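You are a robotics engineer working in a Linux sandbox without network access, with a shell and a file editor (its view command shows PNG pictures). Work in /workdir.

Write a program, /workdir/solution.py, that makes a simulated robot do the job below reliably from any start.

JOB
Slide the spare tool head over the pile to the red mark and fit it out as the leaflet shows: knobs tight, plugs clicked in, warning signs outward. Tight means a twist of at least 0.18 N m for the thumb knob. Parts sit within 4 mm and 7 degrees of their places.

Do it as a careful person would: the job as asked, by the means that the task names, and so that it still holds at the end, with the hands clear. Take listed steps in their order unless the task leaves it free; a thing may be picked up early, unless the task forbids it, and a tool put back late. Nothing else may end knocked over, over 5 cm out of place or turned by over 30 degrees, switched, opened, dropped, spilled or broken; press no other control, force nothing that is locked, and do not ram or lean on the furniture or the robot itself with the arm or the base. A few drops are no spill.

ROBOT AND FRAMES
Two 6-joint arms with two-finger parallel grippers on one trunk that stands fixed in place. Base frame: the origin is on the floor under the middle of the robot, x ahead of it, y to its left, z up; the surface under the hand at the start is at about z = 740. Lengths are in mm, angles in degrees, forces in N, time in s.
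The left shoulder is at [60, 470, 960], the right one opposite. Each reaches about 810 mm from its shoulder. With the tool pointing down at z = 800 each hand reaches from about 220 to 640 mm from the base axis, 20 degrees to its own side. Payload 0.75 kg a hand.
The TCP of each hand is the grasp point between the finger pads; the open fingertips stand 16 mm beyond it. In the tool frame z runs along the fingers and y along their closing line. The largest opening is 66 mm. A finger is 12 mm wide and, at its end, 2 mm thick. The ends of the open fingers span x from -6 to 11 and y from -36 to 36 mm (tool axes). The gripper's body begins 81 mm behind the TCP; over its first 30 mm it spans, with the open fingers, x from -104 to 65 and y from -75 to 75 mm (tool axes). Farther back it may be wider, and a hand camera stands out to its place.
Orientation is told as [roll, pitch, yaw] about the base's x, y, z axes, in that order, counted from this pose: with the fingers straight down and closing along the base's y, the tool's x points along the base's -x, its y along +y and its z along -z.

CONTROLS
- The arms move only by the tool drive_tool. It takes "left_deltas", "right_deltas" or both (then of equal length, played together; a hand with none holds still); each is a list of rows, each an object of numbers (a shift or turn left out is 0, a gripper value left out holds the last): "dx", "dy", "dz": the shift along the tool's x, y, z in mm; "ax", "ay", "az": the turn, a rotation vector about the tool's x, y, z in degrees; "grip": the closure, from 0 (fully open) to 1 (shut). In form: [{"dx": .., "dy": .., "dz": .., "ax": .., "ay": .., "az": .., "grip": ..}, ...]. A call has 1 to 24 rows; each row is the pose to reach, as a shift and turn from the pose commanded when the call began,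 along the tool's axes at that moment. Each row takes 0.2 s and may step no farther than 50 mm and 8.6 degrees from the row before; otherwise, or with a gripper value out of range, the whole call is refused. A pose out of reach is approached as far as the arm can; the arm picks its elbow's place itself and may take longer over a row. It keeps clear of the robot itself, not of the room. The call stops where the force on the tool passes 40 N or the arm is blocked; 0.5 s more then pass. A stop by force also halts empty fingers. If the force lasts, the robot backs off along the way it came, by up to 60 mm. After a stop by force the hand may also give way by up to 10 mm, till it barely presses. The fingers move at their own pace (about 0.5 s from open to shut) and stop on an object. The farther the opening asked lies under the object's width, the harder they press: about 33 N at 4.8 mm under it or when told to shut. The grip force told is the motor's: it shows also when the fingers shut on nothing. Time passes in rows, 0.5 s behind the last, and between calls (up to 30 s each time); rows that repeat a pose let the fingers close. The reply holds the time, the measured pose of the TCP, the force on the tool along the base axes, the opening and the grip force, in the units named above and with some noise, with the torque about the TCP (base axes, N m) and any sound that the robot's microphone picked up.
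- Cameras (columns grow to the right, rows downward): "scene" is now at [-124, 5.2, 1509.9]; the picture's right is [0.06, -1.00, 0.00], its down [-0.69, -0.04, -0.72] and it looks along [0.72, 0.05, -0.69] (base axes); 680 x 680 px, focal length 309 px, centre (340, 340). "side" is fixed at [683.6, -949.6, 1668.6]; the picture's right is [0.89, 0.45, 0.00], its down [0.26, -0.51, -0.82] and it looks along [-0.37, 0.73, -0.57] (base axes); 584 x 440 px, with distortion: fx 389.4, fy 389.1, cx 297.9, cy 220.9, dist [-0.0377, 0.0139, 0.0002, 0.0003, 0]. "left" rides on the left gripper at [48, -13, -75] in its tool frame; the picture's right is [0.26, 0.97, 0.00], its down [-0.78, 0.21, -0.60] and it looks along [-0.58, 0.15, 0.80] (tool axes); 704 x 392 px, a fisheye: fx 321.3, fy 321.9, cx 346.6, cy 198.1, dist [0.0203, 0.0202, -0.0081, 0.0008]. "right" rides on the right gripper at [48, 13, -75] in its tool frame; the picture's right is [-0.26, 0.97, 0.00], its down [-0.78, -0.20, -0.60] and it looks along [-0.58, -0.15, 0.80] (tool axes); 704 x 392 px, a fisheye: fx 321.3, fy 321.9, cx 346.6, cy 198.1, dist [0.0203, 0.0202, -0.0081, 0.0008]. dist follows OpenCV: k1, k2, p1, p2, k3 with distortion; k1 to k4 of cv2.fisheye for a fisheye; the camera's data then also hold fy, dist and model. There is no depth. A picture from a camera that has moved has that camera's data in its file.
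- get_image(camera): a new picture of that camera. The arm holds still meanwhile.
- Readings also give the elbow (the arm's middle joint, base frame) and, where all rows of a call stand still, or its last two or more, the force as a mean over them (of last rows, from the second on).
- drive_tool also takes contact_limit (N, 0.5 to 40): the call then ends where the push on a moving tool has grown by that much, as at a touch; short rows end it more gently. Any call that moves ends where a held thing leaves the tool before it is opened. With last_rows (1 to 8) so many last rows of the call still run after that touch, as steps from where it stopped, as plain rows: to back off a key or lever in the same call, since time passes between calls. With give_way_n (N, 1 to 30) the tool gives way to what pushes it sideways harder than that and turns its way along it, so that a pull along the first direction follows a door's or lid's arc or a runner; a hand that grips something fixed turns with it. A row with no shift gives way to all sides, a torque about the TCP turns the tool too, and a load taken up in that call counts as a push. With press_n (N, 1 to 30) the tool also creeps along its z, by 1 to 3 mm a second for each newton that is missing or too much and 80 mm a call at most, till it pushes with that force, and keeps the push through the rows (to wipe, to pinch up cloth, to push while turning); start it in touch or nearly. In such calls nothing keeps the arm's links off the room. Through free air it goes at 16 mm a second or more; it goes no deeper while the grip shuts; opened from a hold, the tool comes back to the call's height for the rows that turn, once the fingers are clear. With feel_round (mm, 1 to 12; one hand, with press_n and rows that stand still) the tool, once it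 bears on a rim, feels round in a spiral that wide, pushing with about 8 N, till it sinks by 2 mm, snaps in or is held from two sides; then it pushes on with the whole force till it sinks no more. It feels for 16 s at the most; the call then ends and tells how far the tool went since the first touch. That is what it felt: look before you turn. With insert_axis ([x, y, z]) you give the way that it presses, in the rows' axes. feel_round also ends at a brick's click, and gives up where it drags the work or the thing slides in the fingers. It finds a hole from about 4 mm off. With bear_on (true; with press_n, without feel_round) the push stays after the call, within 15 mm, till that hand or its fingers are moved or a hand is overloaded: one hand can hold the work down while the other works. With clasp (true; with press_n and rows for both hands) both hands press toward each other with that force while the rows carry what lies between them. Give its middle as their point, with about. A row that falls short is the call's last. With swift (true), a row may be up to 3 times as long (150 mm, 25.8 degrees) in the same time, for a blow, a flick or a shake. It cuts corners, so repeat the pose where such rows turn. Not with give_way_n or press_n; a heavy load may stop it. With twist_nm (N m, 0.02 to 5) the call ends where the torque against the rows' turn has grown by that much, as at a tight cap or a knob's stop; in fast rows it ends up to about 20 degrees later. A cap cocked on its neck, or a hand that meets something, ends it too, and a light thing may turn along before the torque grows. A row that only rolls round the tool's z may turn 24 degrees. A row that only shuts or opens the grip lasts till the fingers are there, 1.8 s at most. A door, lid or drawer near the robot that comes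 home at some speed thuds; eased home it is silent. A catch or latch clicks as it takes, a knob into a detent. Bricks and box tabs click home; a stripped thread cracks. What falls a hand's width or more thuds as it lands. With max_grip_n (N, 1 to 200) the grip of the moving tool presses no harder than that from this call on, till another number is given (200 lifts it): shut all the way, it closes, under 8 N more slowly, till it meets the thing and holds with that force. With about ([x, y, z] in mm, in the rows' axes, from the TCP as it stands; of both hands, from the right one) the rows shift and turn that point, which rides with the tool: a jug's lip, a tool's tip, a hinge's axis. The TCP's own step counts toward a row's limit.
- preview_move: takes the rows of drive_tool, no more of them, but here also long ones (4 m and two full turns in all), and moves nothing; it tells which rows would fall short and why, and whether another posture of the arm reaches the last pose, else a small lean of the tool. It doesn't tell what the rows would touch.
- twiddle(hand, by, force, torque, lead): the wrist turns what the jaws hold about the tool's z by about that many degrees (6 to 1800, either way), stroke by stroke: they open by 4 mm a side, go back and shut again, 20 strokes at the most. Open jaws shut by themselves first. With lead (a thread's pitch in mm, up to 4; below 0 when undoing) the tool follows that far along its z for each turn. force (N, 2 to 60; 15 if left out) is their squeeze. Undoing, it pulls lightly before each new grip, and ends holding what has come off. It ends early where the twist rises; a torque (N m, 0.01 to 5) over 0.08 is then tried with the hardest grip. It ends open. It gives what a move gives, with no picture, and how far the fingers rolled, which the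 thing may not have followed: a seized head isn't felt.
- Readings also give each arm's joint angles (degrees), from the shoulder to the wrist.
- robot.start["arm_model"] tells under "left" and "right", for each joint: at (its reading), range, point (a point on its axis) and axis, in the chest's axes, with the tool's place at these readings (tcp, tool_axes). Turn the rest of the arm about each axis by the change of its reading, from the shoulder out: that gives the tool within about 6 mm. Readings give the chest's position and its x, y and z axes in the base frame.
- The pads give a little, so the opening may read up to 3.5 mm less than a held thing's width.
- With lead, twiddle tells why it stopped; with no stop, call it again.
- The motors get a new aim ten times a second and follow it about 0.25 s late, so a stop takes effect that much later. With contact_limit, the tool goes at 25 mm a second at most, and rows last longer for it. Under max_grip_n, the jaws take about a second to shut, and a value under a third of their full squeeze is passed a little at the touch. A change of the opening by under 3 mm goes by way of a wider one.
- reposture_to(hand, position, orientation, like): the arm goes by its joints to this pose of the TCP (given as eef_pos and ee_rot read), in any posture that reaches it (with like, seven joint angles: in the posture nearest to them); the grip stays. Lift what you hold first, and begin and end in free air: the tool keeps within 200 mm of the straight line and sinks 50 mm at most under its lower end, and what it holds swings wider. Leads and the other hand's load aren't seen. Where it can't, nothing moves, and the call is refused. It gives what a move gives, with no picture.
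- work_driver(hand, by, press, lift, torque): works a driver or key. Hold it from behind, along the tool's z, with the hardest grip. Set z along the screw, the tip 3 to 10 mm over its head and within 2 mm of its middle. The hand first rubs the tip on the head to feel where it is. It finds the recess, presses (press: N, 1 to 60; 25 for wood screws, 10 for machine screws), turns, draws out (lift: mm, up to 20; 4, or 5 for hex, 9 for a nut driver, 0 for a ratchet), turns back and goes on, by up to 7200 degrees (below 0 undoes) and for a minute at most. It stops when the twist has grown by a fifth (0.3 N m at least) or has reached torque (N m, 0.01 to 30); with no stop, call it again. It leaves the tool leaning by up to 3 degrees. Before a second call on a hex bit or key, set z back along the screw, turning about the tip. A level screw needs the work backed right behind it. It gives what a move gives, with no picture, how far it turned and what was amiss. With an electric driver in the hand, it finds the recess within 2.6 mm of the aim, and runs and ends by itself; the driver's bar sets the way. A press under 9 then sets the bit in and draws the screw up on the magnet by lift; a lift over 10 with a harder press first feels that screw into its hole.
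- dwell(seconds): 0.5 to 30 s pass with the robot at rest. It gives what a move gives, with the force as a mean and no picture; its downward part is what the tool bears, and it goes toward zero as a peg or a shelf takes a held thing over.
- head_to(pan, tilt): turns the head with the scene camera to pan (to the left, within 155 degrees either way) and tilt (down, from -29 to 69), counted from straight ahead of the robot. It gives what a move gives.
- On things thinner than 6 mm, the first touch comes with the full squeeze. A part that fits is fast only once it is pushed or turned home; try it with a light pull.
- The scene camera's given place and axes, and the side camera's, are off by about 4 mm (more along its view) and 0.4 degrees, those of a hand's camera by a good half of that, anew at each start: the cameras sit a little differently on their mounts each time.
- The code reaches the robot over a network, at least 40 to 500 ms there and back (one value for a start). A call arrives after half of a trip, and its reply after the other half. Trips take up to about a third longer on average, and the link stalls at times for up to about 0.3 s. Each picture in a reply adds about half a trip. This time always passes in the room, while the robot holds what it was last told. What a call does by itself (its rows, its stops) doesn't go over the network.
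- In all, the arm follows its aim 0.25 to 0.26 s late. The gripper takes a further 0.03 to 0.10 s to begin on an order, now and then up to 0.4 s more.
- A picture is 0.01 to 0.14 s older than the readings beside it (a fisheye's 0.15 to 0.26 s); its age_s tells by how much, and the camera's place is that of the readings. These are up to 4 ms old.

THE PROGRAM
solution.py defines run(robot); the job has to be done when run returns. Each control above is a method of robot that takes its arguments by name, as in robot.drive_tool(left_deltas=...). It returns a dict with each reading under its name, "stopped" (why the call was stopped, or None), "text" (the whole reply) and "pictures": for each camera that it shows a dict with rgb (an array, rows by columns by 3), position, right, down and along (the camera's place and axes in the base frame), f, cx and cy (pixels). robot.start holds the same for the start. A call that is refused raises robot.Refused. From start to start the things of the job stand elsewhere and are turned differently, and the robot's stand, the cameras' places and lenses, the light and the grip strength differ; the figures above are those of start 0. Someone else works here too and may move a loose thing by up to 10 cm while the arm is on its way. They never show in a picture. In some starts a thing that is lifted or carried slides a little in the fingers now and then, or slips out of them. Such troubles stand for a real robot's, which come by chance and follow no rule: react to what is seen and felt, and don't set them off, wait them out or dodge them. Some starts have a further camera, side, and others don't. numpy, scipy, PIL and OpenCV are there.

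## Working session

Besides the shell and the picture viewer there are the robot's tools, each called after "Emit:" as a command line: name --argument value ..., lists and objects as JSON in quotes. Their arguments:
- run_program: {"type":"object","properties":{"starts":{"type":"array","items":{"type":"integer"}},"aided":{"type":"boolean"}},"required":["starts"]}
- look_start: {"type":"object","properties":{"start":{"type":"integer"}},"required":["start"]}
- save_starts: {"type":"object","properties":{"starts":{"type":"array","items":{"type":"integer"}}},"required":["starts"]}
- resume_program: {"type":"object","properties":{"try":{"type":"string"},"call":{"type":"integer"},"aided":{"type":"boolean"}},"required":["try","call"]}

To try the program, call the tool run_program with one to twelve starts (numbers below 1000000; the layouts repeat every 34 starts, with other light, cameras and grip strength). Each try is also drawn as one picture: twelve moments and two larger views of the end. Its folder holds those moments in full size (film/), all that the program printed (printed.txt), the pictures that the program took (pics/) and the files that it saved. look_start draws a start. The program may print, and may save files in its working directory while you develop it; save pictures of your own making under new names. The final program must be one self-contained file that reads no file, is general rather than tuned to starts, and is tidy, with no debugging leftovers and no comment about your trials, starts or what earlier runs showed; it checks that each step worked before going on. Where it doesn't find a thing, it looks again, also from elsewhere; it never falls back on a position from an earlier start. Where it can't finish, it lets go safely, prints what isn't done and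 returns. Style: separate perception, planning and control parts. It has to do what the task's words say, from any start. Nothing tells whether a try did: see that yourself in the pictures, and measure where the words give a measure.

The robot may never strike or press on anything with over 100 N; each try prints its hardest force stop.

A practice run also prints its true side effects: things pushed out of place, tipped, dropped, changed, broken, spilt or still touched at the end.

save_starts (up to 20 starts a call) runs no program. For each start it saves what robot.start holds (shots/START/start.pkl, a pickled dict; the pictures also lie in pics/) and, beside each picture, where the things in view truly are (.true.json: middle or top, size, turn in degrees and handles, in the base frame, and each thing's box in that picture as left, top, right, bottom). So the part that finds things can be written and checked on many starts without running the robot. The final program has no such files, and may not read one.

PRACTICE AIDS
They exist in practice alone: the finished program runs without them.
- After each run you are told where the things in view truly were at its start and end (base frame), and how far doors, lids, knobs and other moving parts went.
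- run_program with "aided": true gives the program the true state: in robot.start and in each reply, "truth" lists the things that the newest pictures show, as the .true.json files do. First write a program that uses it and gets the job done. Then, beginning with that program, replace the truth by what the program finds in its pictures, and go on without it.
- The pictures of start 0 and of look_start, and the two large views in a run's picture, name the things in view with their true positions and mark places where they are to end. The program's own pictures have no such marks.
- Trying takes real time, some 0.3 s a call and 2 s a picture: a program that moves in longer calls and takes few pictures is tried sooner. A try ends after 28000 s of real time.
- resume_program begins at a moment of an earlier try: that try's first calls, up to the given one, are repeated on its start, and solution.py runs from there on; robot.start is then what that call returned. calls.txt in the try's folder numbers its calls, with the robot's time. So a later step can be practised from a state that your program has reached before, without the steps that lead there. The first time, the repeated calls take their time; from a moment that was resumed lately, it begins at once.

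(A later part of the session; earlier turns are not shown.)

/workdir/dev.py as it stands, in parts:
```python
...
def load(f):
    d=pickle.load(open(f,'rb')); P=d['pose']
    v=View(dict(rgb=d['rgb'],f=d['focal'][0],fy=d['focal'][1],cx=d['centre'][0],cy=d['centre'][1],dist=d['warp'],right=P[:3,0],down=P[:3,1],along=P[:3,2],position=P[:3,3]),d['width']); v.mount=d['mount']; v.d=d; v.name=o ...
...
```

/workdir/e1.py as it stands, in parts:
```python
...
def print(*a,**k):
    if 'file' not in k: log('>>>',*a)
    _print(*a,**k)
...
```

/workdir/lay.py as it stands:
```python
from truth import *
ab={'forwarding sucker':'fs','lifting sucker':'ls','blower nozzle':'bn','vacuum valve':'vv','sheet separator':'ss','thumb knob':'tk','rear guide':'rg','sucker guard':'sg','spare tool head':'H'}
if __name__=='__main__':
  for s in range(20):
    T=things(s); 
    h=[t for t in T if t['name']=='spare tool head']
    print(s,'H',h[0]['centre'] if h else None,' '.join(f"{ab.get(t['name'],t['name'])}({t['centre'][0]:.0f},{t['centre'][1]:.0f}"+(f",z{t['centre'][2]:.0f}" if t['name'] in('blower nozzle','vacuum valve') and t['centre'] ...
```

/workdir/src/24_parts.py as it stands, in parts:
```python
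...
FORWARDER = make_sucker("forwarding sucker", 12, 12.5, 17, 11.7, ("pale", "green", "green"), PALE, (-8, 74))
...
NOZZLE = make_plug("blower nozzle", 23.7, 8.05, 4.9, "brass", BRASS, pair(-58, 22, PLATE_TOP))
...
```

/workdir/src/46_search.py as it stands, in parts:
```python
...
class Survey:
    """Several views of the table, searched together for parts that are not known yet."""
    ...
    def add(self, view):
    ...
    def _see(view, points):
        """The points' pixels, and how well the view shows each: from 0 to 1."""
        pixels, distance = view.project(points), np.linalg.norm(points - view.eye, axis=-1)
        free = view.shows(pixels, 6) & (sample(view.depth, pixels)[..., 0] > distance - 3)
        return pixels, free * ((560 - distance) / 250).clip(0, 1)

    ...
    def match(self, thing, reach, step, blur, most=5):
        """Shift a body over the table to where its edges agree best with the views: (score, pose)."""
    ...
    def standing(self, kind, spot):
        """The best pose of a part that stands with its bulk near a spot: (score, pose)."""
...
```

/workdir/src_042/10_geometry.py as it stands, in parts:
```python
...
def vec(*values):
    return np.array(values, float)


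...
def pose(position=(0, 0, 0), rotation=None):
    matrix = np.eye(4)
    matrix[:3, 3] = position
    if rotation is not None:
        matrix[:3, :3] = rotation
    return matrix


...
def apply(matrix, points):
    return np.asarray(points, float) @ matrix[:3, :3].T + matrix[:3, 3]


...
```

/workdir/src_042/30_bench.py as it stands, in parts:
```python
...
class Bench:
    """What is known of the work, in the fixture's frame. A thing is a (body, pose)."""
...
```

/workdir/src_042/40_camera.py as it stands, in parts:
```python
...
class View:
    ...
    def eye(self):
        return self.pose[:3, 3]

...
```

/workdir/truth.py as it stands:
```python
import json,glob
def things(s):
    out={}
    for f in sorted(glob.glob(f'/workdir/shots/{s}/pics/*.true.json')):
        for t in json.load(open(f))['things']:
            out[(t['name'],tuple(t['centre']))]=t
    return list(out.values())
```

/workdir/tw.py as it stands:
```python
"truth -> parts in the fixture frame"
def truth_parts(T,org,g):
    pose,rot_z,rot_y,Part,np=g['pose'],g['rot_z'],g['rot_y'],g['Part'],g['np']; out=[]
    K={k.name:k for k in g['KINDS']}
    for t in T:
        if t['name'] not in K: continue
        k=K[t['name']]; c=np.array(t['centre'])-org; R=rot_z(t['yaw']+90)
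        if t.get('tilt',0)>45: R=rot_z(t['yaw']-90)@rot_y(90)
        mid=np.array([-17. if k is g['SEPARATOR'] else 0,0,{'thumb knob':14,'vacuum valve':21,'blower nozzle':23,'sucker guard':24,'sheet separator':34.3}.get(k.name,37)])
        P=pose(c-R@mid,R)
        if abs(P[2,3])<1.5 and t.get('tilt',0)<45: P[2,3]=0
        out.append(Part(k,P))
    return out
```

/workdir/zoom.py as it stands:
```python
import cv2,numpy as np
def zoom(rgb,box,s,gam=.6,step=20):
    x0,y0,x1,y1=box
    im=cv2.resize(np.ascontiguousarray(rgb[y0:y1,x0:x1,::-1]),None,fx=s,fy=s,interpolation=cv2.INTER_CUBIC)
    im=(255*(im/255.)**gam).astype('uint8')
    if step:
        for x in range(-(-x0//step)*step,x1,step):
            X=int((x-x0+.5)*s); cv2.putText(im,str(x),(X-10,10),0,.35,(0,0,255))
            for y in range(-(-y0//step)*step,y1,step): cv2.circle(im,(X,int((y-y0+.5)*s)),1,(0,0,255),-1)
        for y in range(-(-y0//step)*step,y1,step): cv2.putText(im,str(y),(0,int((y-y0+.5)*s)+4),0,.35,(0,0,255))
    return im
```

View /workdir/v/a.png

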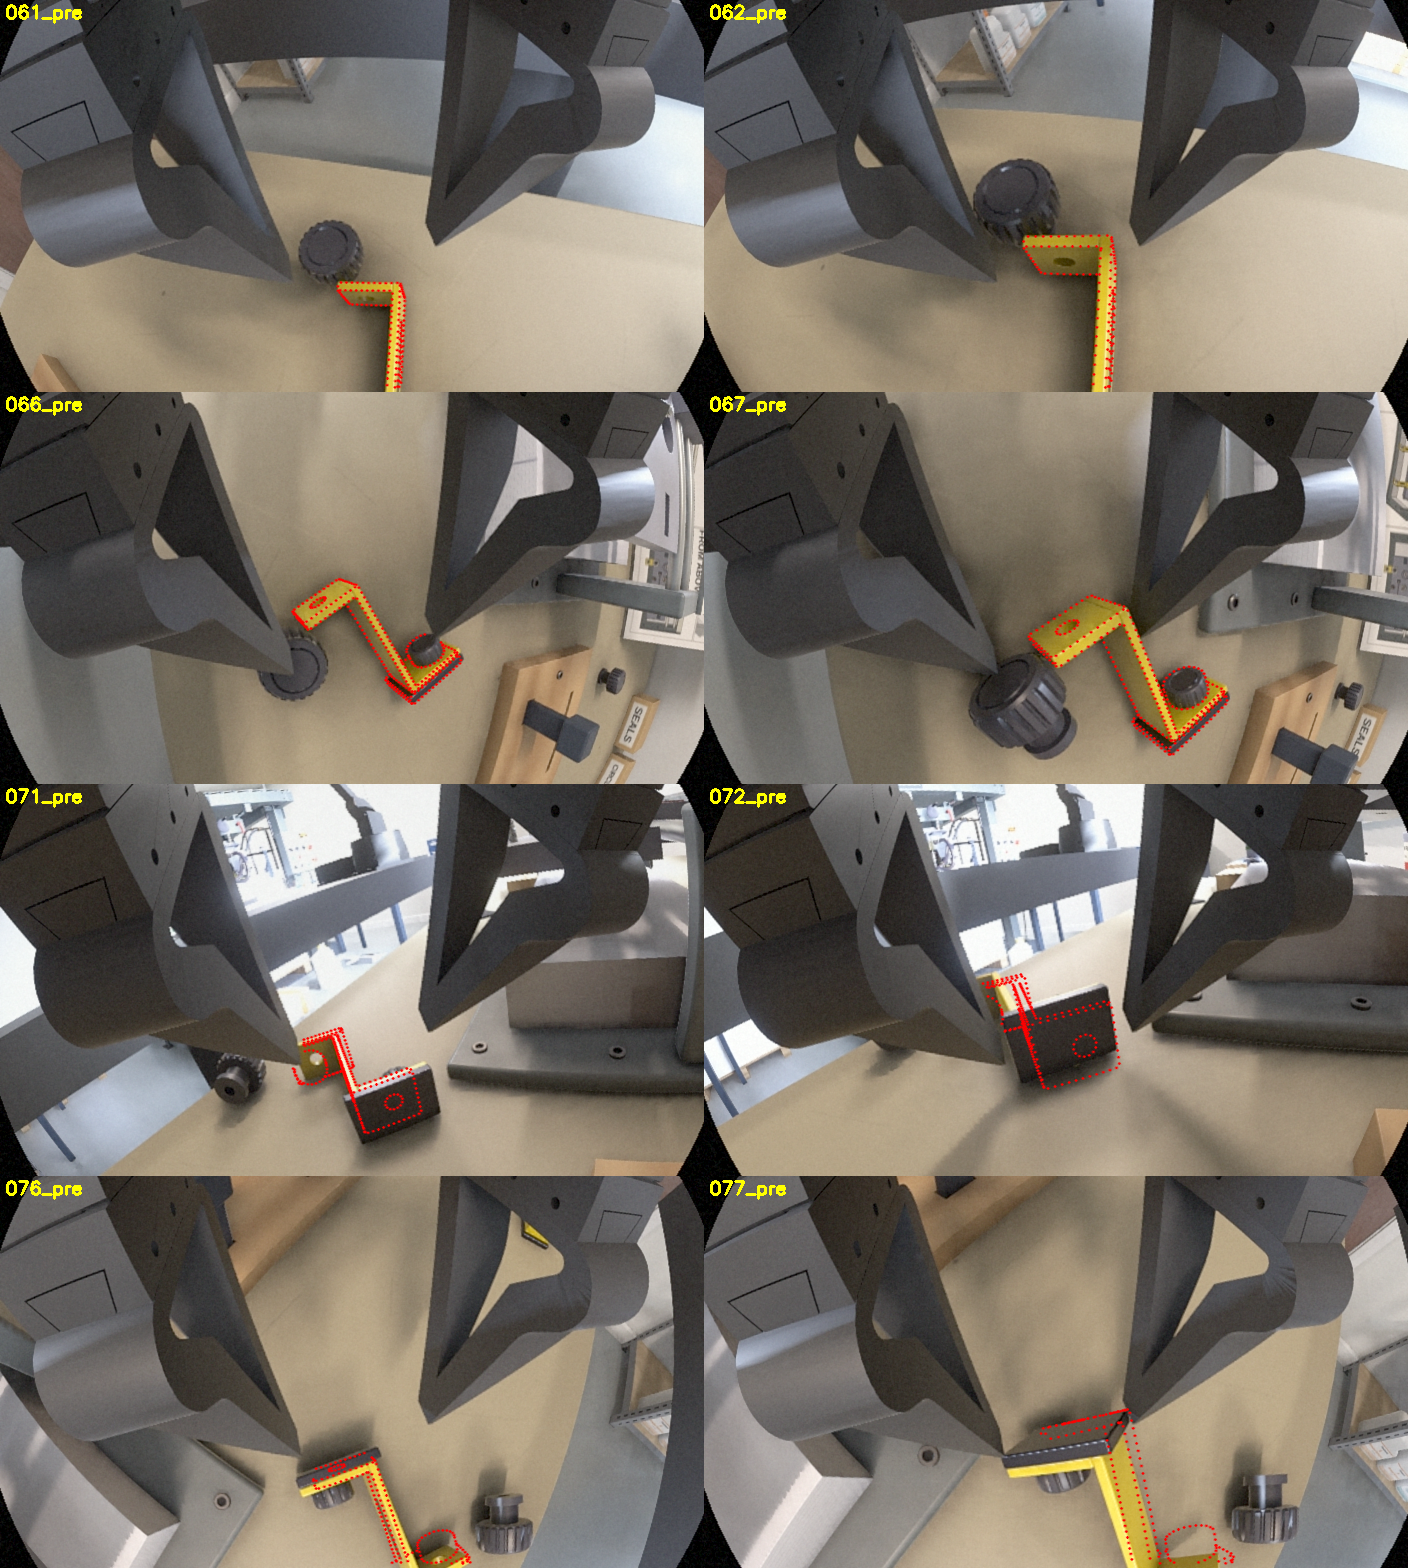

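```bash
cd /workdir && cat src/44_parts_seen.py src/46_search.py; cat s7.py | head -40
```

```text
# =============================================================================
# Perception: the pose of a part that is roughly known
# =============================================================================

def fit_thing(view, thing, screens, freedom, pivot, trials=()):
    """Fit a body's pose to the view, starting also from the likeliest of some trial twists.

    Returns the pose and its fit.
    """
    body, where = thing
    starts = [where]
    points, tangents = visible_edges(view, [thing], screens)
    if len(trials) and len(points) >= 8:
        motions = np.array([nudged(np.eye(4), twist, pivot) for twist in trials])
        turns = np.swapaxes(motions[:, :3, :3], 1, 2)
        pixels, normals = edge_normals(view, points @ turns + motions[:, None, :3, 3], tangents @ turns)
        scores = edge_agreement(view, pixels, normals, 1.2).mean(1)
        while len(starts) < 4:
            best = scores.argmax()
            starts.append(motions[best] @ where)
            scores[np.linalg.norm(pixels - pixels[best], axis=2).mean(1) < 4] = -1
    found = []
    for start in starts:
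        for reaches in ((4, 3, 2), (2, 1.5, 1.5)):
            fit = fit_edges(view, *visible_edges(view, [(body, start)], screens), pivot, freedom, reaches)
            start = fit.motion @ start
        found.append((start, fit))
    merits = [fit.support * min(1.0, fit.count / 60) + 0.06 * (k == 0) for k, (_, fit) in enumerate(found)]
    return found[int(np.argmax(merits))]


def twist_grid(*axes):
    """All sums of steps along some twists, each given as (twist of one step, steps either way)."""
    ranges = [[k * np.asarray(twist, float) for k in range(-count, count + 1)] for twist, count in axes]
    return np.array([sum(steps) for steps in itertools.product(*ranges)])


def fit_standing(view, part, screens, doubt):
    """The pose of a part that rests on something, within doubt mm of where it is believed.

    A part that stands is taken to stand square, unless it is seen to lean or to hang on an edge.
    """
    x, y, z, roll, pitch, yaw = np.eye(6)
    shifts, screens = [(x * doubt / 3, 5), (y * doubt / 3, 5)], screens + view.fingers()

    def fitted(rise, tilt, axes):
        freedom = np.diag([doubt, doubt, rise, tilt, tilt, 3.0 if part.shows_yaw else 0.01])
        trials = twist_grid(*shifts, *axes, *[(4 * yaw, 1)] * part.shows_yaw)
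        return fit_thing(view, part.thing, screens, freedom, part.middle, trials)

    if not part.upright:
        return fitted(1.0, 2.0, [])
    where, fit = fitted(0.4, 0.5, [])
    if fit.support < 0.5 and part.kind.clicks:
        perched = fitted(2.0, 4.0, [(2.5 * z, 1), (5 * roll, 1), (5 * pitch, 1)])
        if perched[1].support > fit.support + 0.12:
            return perched
    return nudged(part.pose, twist_between(part.pose, where) * (1, 1, 0, 0, 0, 1), part.pose[:3, 3]), fit


def fit_held(view, kind, hold, screens):
    """The pose in the tool's frame of a part between the fingers, which may have slid or swung."""
    tool = view.tool
    axes = np.kron(np.eye(2), tool[:3, :3])
    freedom = axes @ np.diag([2, 0.5, 2, 2, 5, 2])
    for slide, swing in ((3, 3), (7, 9)):
        trials = twist_grid((1.2 * axes[:, 0], slide), (1.5 * axes[:, 2], slide), (3 * axes[:, 4], swing))
        where, fit = fit_thing(view, (kind.body, tool @ hold), screens + view.fingers(), freedom,
                               apply(tool, PINCH), trials)
        if fit.support > 0.5:
            break
    return inverse(tool) @ where, fit


def fit_offered(view, part, screens, doubt):
    """The pose of a part that the other hand holds out, within doubt mm of where it is believed."""
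    trials = twist_grid(*[(step * doubt / 3, 4) for step in np.eye(6)[:3]])
    return fit_thing(view, part.thing, screens + view.fingers(), np.diag([doubt] * 3 + [2.0] * 3), part.middle, trials)


def fit_seated(view, part, screens):
    """The pose of a part in or over its seat."""
    _, _, z, _, _, yaw = np.eye(6)
    freedom = np.diag([0.6, 0.6, 4, 2, 2, 0.01 if part.kind.round else 3.0])
    axes = [(1.5 * z, 8)] + [(4 * yaw, 2)] * (not part.kind.round)
    pivot = apply(part.pose, part.kind.tip)
    return fit_thing(view, part.thing, screens + view.fingers(), freedom, pivot, twist_grid(*axes))


# =============================================================================
# Perception: finding the fixture, the leaflet and the parts
# =============================================================================

def red_spots(view):
    """The middles of the largest red patches, as pixels."""
    red, green, blue = np.moveaxis(view.tone, -1, 0)
    mask = (red - np.maximum(green, blue) > 0.5) & (green - blue < 0.25)
    _, _, sizes, middles = cv2.connectedComponentsWithStats(mask.astype(np.uint8))
    areas = sizes[1:, cv2.CC_STAT_AREA]
    return [middles[1 + i] for i in np.argsort(-areas)[:3] if areas[i] > 80]


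def find_fixture(view, calibration, joints, yaw):
    """Start a calibration by the head's red handle, with the fixture turned by about yaw."""
    for pixel in red_spots(view):
        calibration.start_from(np.eye(4))
        view.pose = calibration.camera(joints)
        handle = view.on_level(pixel, TABLE_TOP + HANDLE[2])
        calibration.start_from(pose(HANDLE) @ inverse(pose(handle, rot_z(yaw))))
        view.pose = calibration.camera(joints)
        fit = fit_camera(view, Bench(calibration.base).fixture(), [], calibration.doubt(joints))
        if fit and fit.count > 200:
            calibration.learn(joints, view.pose, fit.covariance)
            return True
    return False


def best(options):
    """Of some (score, pose), the one with the highest score."""
    return max(options, key=lambda option: option[0])


def closeness(points, point, spread):
    """1 for points right over or under a point, falling to 0 farther away."""
    return np.exp(-0.5 * (np.linalg.norm((points - point)[..., :2], axis=-1) / spread) ** 2)


class Survey:
    """Several views of the table, searched together for parts that are not known yet."""

    SPACING, LIKELY, SURE = 4.0, 0.27, 0.45
    TO_TINT = np.float32([[1 / 3, 1 / 3, 1 / 3], [1, -1, 0], [0.5, 0.5, -1]])

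    def __init__(self, bench, lost=()):
        """lost: the parts to be found anew, as last believed. The search is closest about the first."""
        self.bench, self.things, self.views = bench, bench.things(), []     # things: what may hide a part
        self.ground, self.lost = bench.ground(self.SPACING), lost
        self.odds = 1 + 5 * closeness(self.ground, lost[0].middle, 120) if lost else 1.0

    def add(self, view):
        view.depth = depth_image(view, self.things + view.fingers())
        table = self.ground[::5, ::5].reshape(-1, 3)
        pixels, weights = self._see(view, table[(table[:, 2] == 0) & (table[:, 0] < 150)])
        if (weights > 0).sum() > 10:
            view.table_tone = np.median(sample(view.tone, pixels[weights > 0]), 0)
            view.thrift()
            self.views.append(view)

    @staticmethod
    def _see(view, points):
        """The points' pixels, and how well the view shows each: from 0 to 1."""
        pixels, distance = view.project(points), np.linalg.norm(points - view.eye, axis=-1)
        free = view.shows(pixels, 6) & (sample(view.depth, pixels)[..., 0] > distance - 3)
        return pixels, free * ((560 - distance) / 250).clip(0, 1)

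    def spots(self, kind, height, broad=False):
        """Points at a height over the ground at which the views agree on a patch of the kind's colour."""
        points, total, weight = self.ground + height * UP, 0.0, 0.3
        surround, blur = ((181, 181), 4.5) if broad else ((61, 61), 1.0)
        for view in self.views:
            pixels, weights = self._see(view, points)
            tint = (view.tone - view.table_tone) @ self.TO_TINT.T
            likeness = np.exp(-0.5 * (((tint - kind.tint[0]) / kind.tint[1]) ** 2).sum(2)).astype(np.float32)
            patch = cv2.GaussianBlur(likeness, (0, 0), 2.5) - 0.8 * cv2.blur(likeness, surround)
            total, weight = total + weights * sample(patch, pixels)[..., 0], weight + weights
        score = cv2.GaussianBlur(total / weight, (0, 0), blur) * self.odds
        peaks = (score == cv2.dilate(score, np.ones((9, 9)))) & (score > 0.05)
        return points[peaks][np.argsort(-score[peaks])]

    def match(self, thing, reach, step, blur, most=5):
        """Shift a body over the table to where its edges agree best with the views: (score, pose)."""
        body, where = thing
        steps = np.arange(-reach, reach + 0.1, step)
        shifts = np.stack(np.meshgrid(steps, steps), -1).reshape(-1, 2)
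        outline = apply(where, body.corners[::max(1, len(body.corners) // 12)])
        total, weight = np.zeros(len(shifts)), 60.0
        for view in sorted(self.views, key=lambda view: -self._see(view, outline)[1].sum())[:most]:
            points, tangents = visible_edges(view, [thing])
            weights = self._see(view, points)[1] if len(points) else np.zeros(0)
            if weights.any():
                points, tangents, weights = (array[weights > 0] for array in (points, tangents, weights))
                pixels, normals = edge_normals(view, points, tangents)
                flow = np.stack([view.project(points + axis) - pixels for axis in np.eye(3)[:2]])
                total += edge_agreement(view, pixels + np.tensordot(shifts, flow, 1), normals, blur) @ weights
                weight += weights.sum()
        return total.max() / weight, shifted(where, (*shifts[total.argmax()], 0))

    def standing(self, kind, spot):
        """The best pose of a part that stands with its bulk near a spot: (score, pose)."""
        def turned(where, yaw):
            where = nudged(where, vec(0, 0, 0, 0, 0, yaw), apply(where, kind.bulk))
            return kind.body, shifted(where, self.bench.depth(kind, where) * UP)

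        where = pose(spot - kind.bulk)
        if kind.round:
            return self.match((kind.body, self.match((kind.body, where), 10, 2, 1.5)[1]), 2, 0.5, 0.8)
        _, where = best(self.match(turned(where, yaw), 14, 2, 2.0, 3) for yaw in range(0, 360, 15))
        _, where = best(self.match(turned(where, yaw), 3, 1, 1.2) for yaw in (-10, -5, 0, 5, 10))
        return best(self.match(turned(where, yaw), 1.5, 0.5, 0.8) for yaw in (-2, 0, 2))

    def lying(self, kind, rest, spot):
        """The best pose of a part that has fallen, maybe across an edge, with its bulk near a spot: (score, pose)."""
        def resting(where, yaw):
            flat = pose(rotation=rot_z(heading(where[:3, :3] @ rest[0, :3]) + yaw)) @ rest
            flat = shifted(flat, apply(where, kind.bulk) - apply(flat, kind.bulk))
            return kind.body, self.bench.settled(kind, flat, 45)

        where = shifted(rest, spot - apply(rest, kind.bulk))
        _, where = best(self.match(resting(where, yaw), 16, 2, 2.0, 3) for yaw in range(0, 360, 15))
        score, where = best(self.match(resting(where, yaw), 6, 1, 1.2) for yaw in (-10, -5, 0, 5, 10))
        for size in (2, 2, 1) if score > self.LIKELY / 2 else ():
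            for twist in np.diag([0, 0, 1, 2, 2, 2])[2:]:
                score, where = best(self.match((kind.body, nudged(where, k * twist, apply(where, kind.bulk))),
                                               1.5 * size, 0.5 * size, 0.4 + 0.4 * size) for k in (0, -size, size))
        return score, where

    def signs(self, where):
        """How much the views speak for, or against, the guard's signs being where this pose has them."""
        evidence = 0.0
        for view in self.views:
            facing = unit(where[:3, 3] - view.eye) @ where[:3, 0]
            patches = [self._see(view, apply(where, points)) for points in (SIGNS, MARGIN)]
            if facing > 0 and all(weights.any() for _, weights in patches):
                sign, bare = (np.average(sample(view.tone, pixels).mean(1), weights=weights)
                              for pixels, weights in patches)
                evidence += facing * patches[0][1].mean() * (sign - bare - 0.3)
        return evidence

    def leaflet(self):
        """The leaflet's pose, behind the fixture, or None."""
        _, where = best(self.match((LEAFLET, pose((x, y, 0), rot_z(yaw))), 20, 4, 2.5, 4)
                        for x in (140, 180, 220) for y in (-140, -100, -60, -20) for yaw in range(-16, 17, 4))
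        for reach, step, blur, yaws in ((8, 2, 2.0, (-3, -1.5, 0, 1.5, 3)), (2, 1, 1.0, (-1, -0.5, 0, 0.5, 1))):
            score, where = best(self.match((LEAFLET, where @ pose(rotation=rot_z(yaw))), reach, step, blur, 8)
                                for yaw in yaws)
        return where if score > 0.15 else None

    def find(self, kind, count, known, lying=False, least=LIKELY, in_shade=False):
        """The poses of up to count parts of a kind that do not coincide with known things.

        in_shade: the lane behind the frame, where colours tell little, is searched by edges alone.
        """
        def vacant(point, things):
            return all(body.distance(apply(inverse(where), [point]))[0] > 3 for body, where in things)

        def chosen(bar):
            things = []
            for score, where in sorted(options, key=lambda option: -option[0]):
                if score > bar and vacant(apply(where, kind.bulk), things + others):
                    things.append((kind.body, where))
            return [where for _, where in things[:count]]

        others = [thing for thing in known if thing[0] is not RACKS]
        options = [self.match((kind.body, slot), 3, 0.5, 0.8) for slot in kind.slots if not lying]
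        for rest in kind.rests[::-1] if kind.topples and self.lost else kind.rests[1:] if lying else kind.rests[:1]:
            height, fallen = apply(rest, kind.bulk)[2], rest[2, 2] < 0.9
            spots = (spot for spot in self.spots(kind, height, fallen and kind.topples) if vacant(spot, known))
            spots = list(itertools.islice(spots, 12 if fallen else 30 if kind.round else 6))
            if in_shade and kind.round and not fallen:
                spots += [vec(x, y - TRAVEL / 2, height) for x in range(LANE_XS[0] + 20, LANE_XS[1], 20)
                          for y in range(-LANE_END, LANE_END, 20)]
            for spot in spots:
                if len(chosen(self.SURE)) < count:
                    options.append(self.lying(kind, rest, spot) if fallen else self.standing(kind, spot))
        if kind is GUARD:
            return [max(where @ GUARD_FLIPS, key=self.signs) for where in chosen(least)]
        return chosen(least)
from s5 import *
print(np.round(GUARD_FLIPS[:,:3,:3].diagonal(axis1=1,axis2=2)))
for run,lo,hi,near in (('043_start0',95,97,(-173,122)),('043_start0',100,102,(-173,122)),('043_start12',87,89,(-162,30)),('043_start12',92,94,(-162,30)),('043_start4',69,71,(-162,-69)),('037_start12',51,53,None),('037_start11',38,40,None),('037_start7',45,47,None)):
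    B,_,P=data(run,0); B.head=pose((0,-40,0)); B.parts=[p for p in P if p.kind is not GUARD]
    V=[load(f) for f in sorted(glob.glob(f'runs/{run}/cap/*sv*.pkl')) if lo<=int(f[-10:-7])<=hi]
    S=Survey(B,[Part(GUARD,pose((*(near or (-150,0)),0)))])
    for v in V: S.add(v)
    ok=lambda s:all(b.distance(apply(inverse(w),[s]))[0]>3 for b,w in B.things())
    sp=[s for s in S.spots(GUARD,2,True) if ok(s)][:3]; st=[s for s in S.spots(GUARD,30) if ok(s)][:4]
    print(run,len(V),near,'flat',[(s[:2].tolist(),round(S.lying(GUARD,GUARD.rests[1],s)[0],2)) for s in sp],'stand',[round(S.standing(GUARD,s)[0],2) for s in st])
    t0=time.time(); r=S.find(GUARD,1,B.things()); print('    ->',[(apply(w,GUARD.middle).round(),'up',np.round(w[2,:3]),round(heading(w[:3,2])),[round(S.signs(x),2) for x in w@GUARD_FLIPS]) for w in r],round(time.time()-t0,1))
```

```bash
cd /workdir && cat s5.py | head -30; cat > s8.py <<'E'
from dev import *
for run in ('044_start12','043_start12','040_start12','037_start12','044_start4','044_start11'):
    V=[]
    for f in sorted(glob.glob(f'runs/{run}/cap/*.pkl')):
        if 'sv' not in f: break
        V.append(load(f))
    B=Bench(np.eye(4)); S=Survey(B)
    for v in V: S.add(v)
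    k,p={'12':(FORWARDER,(123,39,0)),'t4':(FORWARDER,(119,69,0)),'11':(NOZZLE,(140,99,0))}[run[-2:]]
    th=(k.body,pose(p)); out=[]
    outline=apply(th[1],k.body.corners[::max(1,len(k.body.corners)//12)])
    vis=[S._see(v,outline)[1].sum() for v in S.views]
    for i in np.argsort(vis)[::-1][:8]:
        S1=copy.copy(S); S1.views=[S.views[i]]; sc,w=S1.match(th,2,.5,.8)
        out.append(f'{S.views[i].name[:3]}:{vis[i]:.1f}/{sc:.2f}')
    print(run,len(S.views),[round(S.match(th,2,.5,.8,m)[0],2) for m in (3,5,8)],round(S.standing(k,vec(*p)+k.bulk+(6,5,0))[0],2),' '.join(out))
E
python s8.py
```

```text
from dev import *
from truth import things
from tw import truth_parts
from lay import ab
def data(run,n=26):
    s=int(run.split('start')[1].strip('/'))%34
    T=things(s); h=[t for t in T if t['name']=='spare tool head'][0]; org=np.array([h['centre'][0]+1,h['centre'][1]-1,740.])
    B=Bench(pose(-org)); V=[load(f) for f in sorted(glob.glob(f'runs/{run}/cap/*sv*.pkl'))[:n]]; V=[v for v in V if v.d['head']>-10]; S=Survey(B)
    for v in V: S.add(v)
    return B,S,truth_parts(T,org,globals())
if __name__=='__main__':
  for run in sys.argv[1:]:
    B,S,P=data(run); t0=time.time()
    print(run,len(S.views),'lane:',[(ab[p.kind.name],p.pose[:2,3].round()) for p in P if in_lane(p)])
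    for k in [VALVE,NOZZLE,KNOB,FORWARDER,LIFTER]:
        o=[S.standing(k,vec(x,y,k.bulk[2])) for x in range(115,180,20) for y in range(-250,211,20)]
        tr=[sc for sc,w in o if any(p.kind is k and norm((p.pose-w)[:2,3])<4 for p in P)]
        fl=[(round(sc,2),w[:2,3].round()) for sc,w in o if all(norm((p.pose-w)[:2,3])>25 for p in P)]
        wr=[round(sc,2) for sc,w in o if any(p.kind is not k and norm((p.pose-w)[:2,3])<=25 for p in P)]
        print('  ',ab[k.name],'true',np.round(sorted(set(tr))[::-1][:3],2),'false',max(fl,key=lambda a:a[0]),'other part',max(wr,default=0))
    print(round(time.time()-t0,1))
044_start12 45 [np.float64(0.21), np.float64(0.22), np.float64(0.25)] 0.23 003:3.0/0.20 037:0.9/0.04 029:0.6/0.00 033:0.6/0.06 039:0.0/0.00 042:0.0/0.00 043:0.0/0.00 044:0.0/0.00
043_start12 31 [np.float64(0.24), np.float64(0.24), np.float64(0.28)] 0.28 003:4.0/0.20 030:2.1/0.11 006:0.8/0.04 027:0.7/0.04 028:0.0/0.05 029:0.0/0.00 031:0.0/0.00 024:0.0/0.00
040_start12 37 [np.float64(0.22), np.float64(0.25), np.float64(0.27)] 0.26 003:3.0/0.19 028:2.8/0.07 033:0.6/0.06 038:0.6/0.03 036:0.6/0.06 034:0.0/0.00 035:0.0/0.00 030:0.0/0.00
037_start12 35 [np.float64(0.24), np.float64(0.24), np.float64(0.27)] 0.26 003:3.0/0.19 030:2.0/0.11 006:0.8/0.05 027:0.6/0.03 033:0.0/0.00 035:0.0/0.00 034:0.0/0.00 029:0.0/0.00
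044_start4 32 [np.float64(0.39), np.float64(0.37), np.float64(0.36)] 0.4 003:5.0/0.38 002:3.3/0.16 028:2.1/0.14 013:2.0/0.09 011:1.8/0.12 006:1.7/0.10 018:1.0/0.10 005:0.9/0.05
044_start11 26 [np.float64(0.44), np.float64(0.45), np.float64(0.45)] 0.45 003:4.0/0.30 002:3.5/0.22 006:0.7/0.22 008:0.2/0.03 022:0.0/0.00 021:0.0/0.00 024:0.0/0.00 023:0.0/0.00
```

```bash
cd /workdir && cat h1.py p4.py ed.py; sed -n 1,60p m1.py; grep -n "^def \|^class \|    def " src/10_geometry.py src/15_linkage.py src/40_camera.py src/42_calibration.py | cut -c1-150
```

```text
from p1 import *
from scipy.optimize import minimize
HARD={0:[('ss',144,-178),('bn',158,105)],1:[('ls',200,188)],2:[('fs',125,159)],4:[('fs',119,69)],7:[('ss',124,-145),('tk',159,-215),('fs',156,144)],11:[('bn',140,99)],12:[('fs',123,39),('vv',150,192)],14:[('bn',129,125)],16:[('ss',13,-234)],17:[('ss',159,-310)],19:[('ss',122,-196)]}
LF=pickle.load(open('/workdir/leaflets.pkl','rb'))
def true_leaflet(s,org): return LF.get(s,pose((195,-100,0),rot_z(-3)))
def scene(s,a,x,y):
    B,P,org=setup(s); B.head=pose((0,-40,0)); B.leaflet=LEAFLET,true_leaflet(s,org)
    p=min((p for p in B.parts if ab[p.kind.name]==a),key=lambda p:norm(p.pose[:2,3]-(x,y)))
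    for step in STEPS:
        if p.kind in step: break
        for k in step:
            for q in B.loose(k): n=B.free_seats(k)[0]; q.pose=B.seat(k,n); q.seat=n
    return B,P,org,p
if __name__=='__main__':
  for s,L in HARD.items():
    for a,x,y in L:
        B,P,org,p=scene(s,a,x,y)
        print(s,a,org[:2],p.pose[:3,3],'yaw',round(heading(p.pose[:3,0])),'D',[round(norm((p.middle-q.calibration.shoulder)[:2])) for q in P],'az',[round(heading(p.middle-q.calibration.shoulder)) for q in P],'leaflet',B.leaflet[1][:2,3],round(heading(B.leaflet[1][:3,0])))
from h1 import *
def chain(t):
    return (chain(t.offer)+' => ' if t.offer else '')+f"{t.side[0]} g{t.grasp}{GUARD.sites[t.grasp][1:].round().astype(int).tolist()} "+(dd(t.take) if t.take.tool is not None else 'held')+'>'+dd(t.put)
def dd(s): return f"{angle_between(s.tool[:3,2],-UP):.0f}/{heading(s.tool[:2,2]):.0f}"
if __name__=='__main__':
  print(len(GUARD.grasps))
  for s in map(int,sys.argv[1:]):
    a,x,y=HARD[s][0]; B,P,org,p=scene(s,a,x,y); t0=time.time()
    g,ts,sw=plan_sweep(P,p); t=ts[0]
    print(s,org[:2],f'{time.time()-t0:.0f}s sweep',round(t.cost,1),chain(t)); t0=time.time()
    g.pose=t.place; r=plan_rest(P,t.side,g,t.grasp); print(f'   {time.time()-t0:.0f}s rest',round(r.cost,1),chain(r),r.place[:3,3].round(),round(heading(r.place[:3,1]))); t0=time.time()
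    g.pose=r.place; B.parts.remove(p)
    for k in KINDS[:-2]:
        for q in B.loose(k): n=B.free_seats(k)[0]; q.pose=B.seat(k,n); q.seat=n
    _,_,ts=plan_step(P,GUARD); print(f'   {time.time()-t0:.0f}s fit',round(ts[0].cost,1),len(ts),chain(ts[0]))
def sub(f,a,b,n=1):
    import glob
    f=glob.glob('/workdir/src/'+f+'*')[0] if '.' not in f else f
    s=open(f).read(); assert s.count(a)>=1,(f,a); assert n==0 or s.count(a)==n,(f,a,s.count(a)); open(f,'w').write(s.replace(a,b))
def between(f,a,b,new):
    "replace from the start of a up to (not including) b"
    import glob
    f=glob.glob('/workdir/src/'+f+'*')[0] if '.' not in f else f
    s=open(f).read(); i=s.index(a); j=s.index(b,i+1) if b else len(s); open(f,'w').write(s[:i]+new+s[j:])
"monte carlo: plans for fallen parts. python m1.py kind n seed"
from h1 import *
def fallen(rng,a):
    while True:
        s=int(rng.choice([1,2,3,5,6,8,9,10,13,14,15,16,17,18,19])); B,P,org,p=scene(s,a,*rng.uniform(-300,300,2))
        k=p.kind; rest=k.rests[rng.integers(1,len(k.rests))]
        o=[q for q in B.parts if q.seat is None and q is not p]
        if rng.random()<.5: c=p.pose[:2,3]+rng.normal(0,45,2)
        else: c=p.pose[:2,3]+rng.random()*(vec(-60,-40)-p.pose[:2,3])+rng.normal(0,45,2)
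        W=pose(rotation=rot_z(rng.uniform(0,360)))@rest; W=shifted(W,np.r_[c-apply(W,k.bulk)[:2],0])
        sk=apply(W,k.skin); g=B.grounded(sk)[:,2]
        if np.ptp(g)>0 or sk[:,0].min()<-240: continue
        W=shifted(W,g[0]*UP)
        if clearance(apply(W,k.skin)+.3*UP,B.things(p)+[B.leaflet],5,-9)<0.05: continue
        p.pose=W; return s,B,P,p
if __name__=='__main__':
  rng=np.random.default_rng(int(sys.argv[3])); a=sys.argv[1]; bad=0; T=[]
  for i in range(int(sys.argv[2])):
    s,B,P,p=fallen(rng,a); t0=time.time(); D=Delivery(P,p); st=D.start
    ts,c=D.plan(B.free_seats(p.kind)[0]); T.append(time.time()-t0); print(len(ts),end=' ')
    if c==np.inf:
        bad+=1; n=sum(q.stance(g).cost<np.inf for q in st for g in range(len(q.floor)))
        print(' FAIL',s,p.middle.round(),'axis',round(heading(p.pose[:3,2])),'rest',p.pose[2,:3].round(1),'D',[round(norm((p.middle-q.calibration.shoulder)[:2])) for q in P],'takes',n,flush=True)
  print(a,'failed',bad,'of',len(T),'time',np.round([np.median(T),max(T)]))
src/10_geometry.py:9:def vec(*values):
src/10_geometry.py:13:def unit(v):
src/10_geometry.py:17:def norm(v):
src/10_geometry.py:21:def wrap(angle, period=360.0):
src/10_geometry.py:25:def turn(rotvec):
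src/10_geometry.py:30:def turn_vector(matrix):
src/10_geometry.py:34:def rot_y(angle):
src/10_geometry.py:38:def rot_z(angle):
src/10_geometry.py:42:def pose(position=(0, 0, 0), rotation=None):
src/10_geometry.py:50:def inverse(matrix):
src/10_geometry.py:54:def apply(matrix, points):
src/10_geometry.py:58:def shifted(matrix, offset):
src/10_geometry.py:62:def nudged(matrix, twist, pivot):
src/10_geometry.py:68:def twist_between(start, end):
src/10_geometry.py:73:def blend(start, end, share):
src/10_geometry.py:77:def heading(v):
src/10_geometry.py:81:def angle_between(a, b):
src/10_geometry.py:85:def aligning(a, b):
src/10_geometry.py:93:class Body:
src/10_geometry.py:96:    def __init__(self, step):
src/10_geometry.py:106:    def _add_edge(self, points, tangents, faces=0.0):
src/10_geometry.py:111:    def _include(self, corners):
src/10_geometry.py:116:    def lines(self, corners, closed=False):
src/10_geometry.py:125:    def rectangle(self, xs, ys, z):
src/10_geometry.py:128:    def circle(self, x, y, z, radius, slopes=np.zeros((2, 2))):
src/10_geometry.py:137:    def hull(self, corners):
src/10_geometry.py:144:    def box(self, xs, ys, zs, edges=True):
src/10_geometry.py:152:    def lathe(self, profile, x=0.0, y=0.0):
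src/10_geometry.py:168:    def strip(self, section, half):
src/10_geometry.py:176:    def outline(self, eye):
src/10_geometry.py:195:    def entries(self, eye, rays, grow=0.0):
src/10_geometry.py:217:    def hides(self, eye, points, grow):
src/10_geometry.py:220:    def skin(self, spacing):
src/10_geometry.py:236:    def distance(self, points):
src/15_linkage.py:6:def leaning(azimuth, lean):
src/15_linkage.py:11:class Linkage:
src/15_linkage.py:19:    def __init__(self, shoulder):
src/15_linkage.py:22:    def frames(self, joints):
src/15_linkage.py:30:    def tool(self, joints):
src/15_linkage.py:33:    def jacobian(self, joints):
src/15_linkage.py:40:    def wrist(self, tools):
src/15_linkage.py:44:    def stretch(self, tools):
src/15_linkage.py:47:    def joints(self, tools):
src/15_linkage.py:62:    def strain(self, tools, most=1.0):
src/15_linkage.py:71:    def pulled_in(self, tool, spare):
src/40_camera.py:6:class View:
src/40_camera.py:9:    def __init__(self, picture, width=0.0):
src/40_camera.py:24:    def light(self):
src/40_camera.py:29:    def thrift(self):
src/40_camera.py:34:    def eye(self):
src/40_camera.py:38:    def tool(self):
src/40_camera.py:41:    def fingers(self):
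src/40_camera.py:44:    def _bend(self, angle):
src/40_camera.py:48:    def project(self, points):
src/40_camera.py:55:    def rays(self, pixels):
src/40_camera.py:64:    def on_level(self, pixels, z):
src/40_camera.py:68:    def shows(self, pixels, border=4):
src/40_camera.py:72:    def grain(self, blur):
src/40_camera.py:84:def sample(image, pixels):
src/40_camera.py:94:def hidden(eye, points, things, grow):
src/40_camera.py:103:def depth_image(view, things, coarseness=3):
src/40_camera.py:116:def visible_edges(view, things, screens=(), grow=1.0):
src/40_camera.py:131:def edge_normals(view, points, tangents):
src/40_camera.py:137:def edge_agreement(view, pixels, normals, blur=0):
src/40_camera.py:144:def nearest_edges(view, pixels, normals, reach):
src/40_camera.py:164:def edge_centres(view, pixels, normals):
src/40_camera.py:174:class Fit:
src/40_camera.py:177:    def __init__(self, motion, support, count, covariance):
src/40_camera.py:183:def fit_edges(view, points, tangents, pivot, freedom, reaches=(6, 4, 3, 2, 1.5, 1.5)):
src/40_camera.py:215:def best_swing(view, points, tangents, spans, step, blur):
src/42_calibration.py:7:class Calibration:
src/42_calibration.py:17:    def __init__(self, linkage, mount):
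src/42_calibration.py:23:    def start_from(self, base):
src/42_calibration.py:29:    def _adopt(self, errors):
src/42_calibration.py:35:    def shoulder(self):
src/42_calibration.py:38:    def camera(self, joints):
src/42_calibration.py:41:    def tool(self, joints):
src/42_calibration.py:44:    def flange(self, tools):
src/42_calibration.py:48:    def unflange(self, flange):
src/42_calibration.py:51:    def joints(self, tools):
src/42_calibration.py:54:    def jacobian(self, joints, point):
src/42_calibration.py:61:    def _slope(self, joints):
src/42_calibration.py:68:    def doubt(self, joints):
src/42_calibration.py:73:    def learn(self, joints, camera, covariance):
src/42_calibration.py:90:def fit_camera(view, things, screens, doubt):
src/42_calibration.py:97:    def edges():
src/42_calibration.py:117:def head_shift(view, head, screens):
src/42_calibration.py:130:def fit_mount(view):
```

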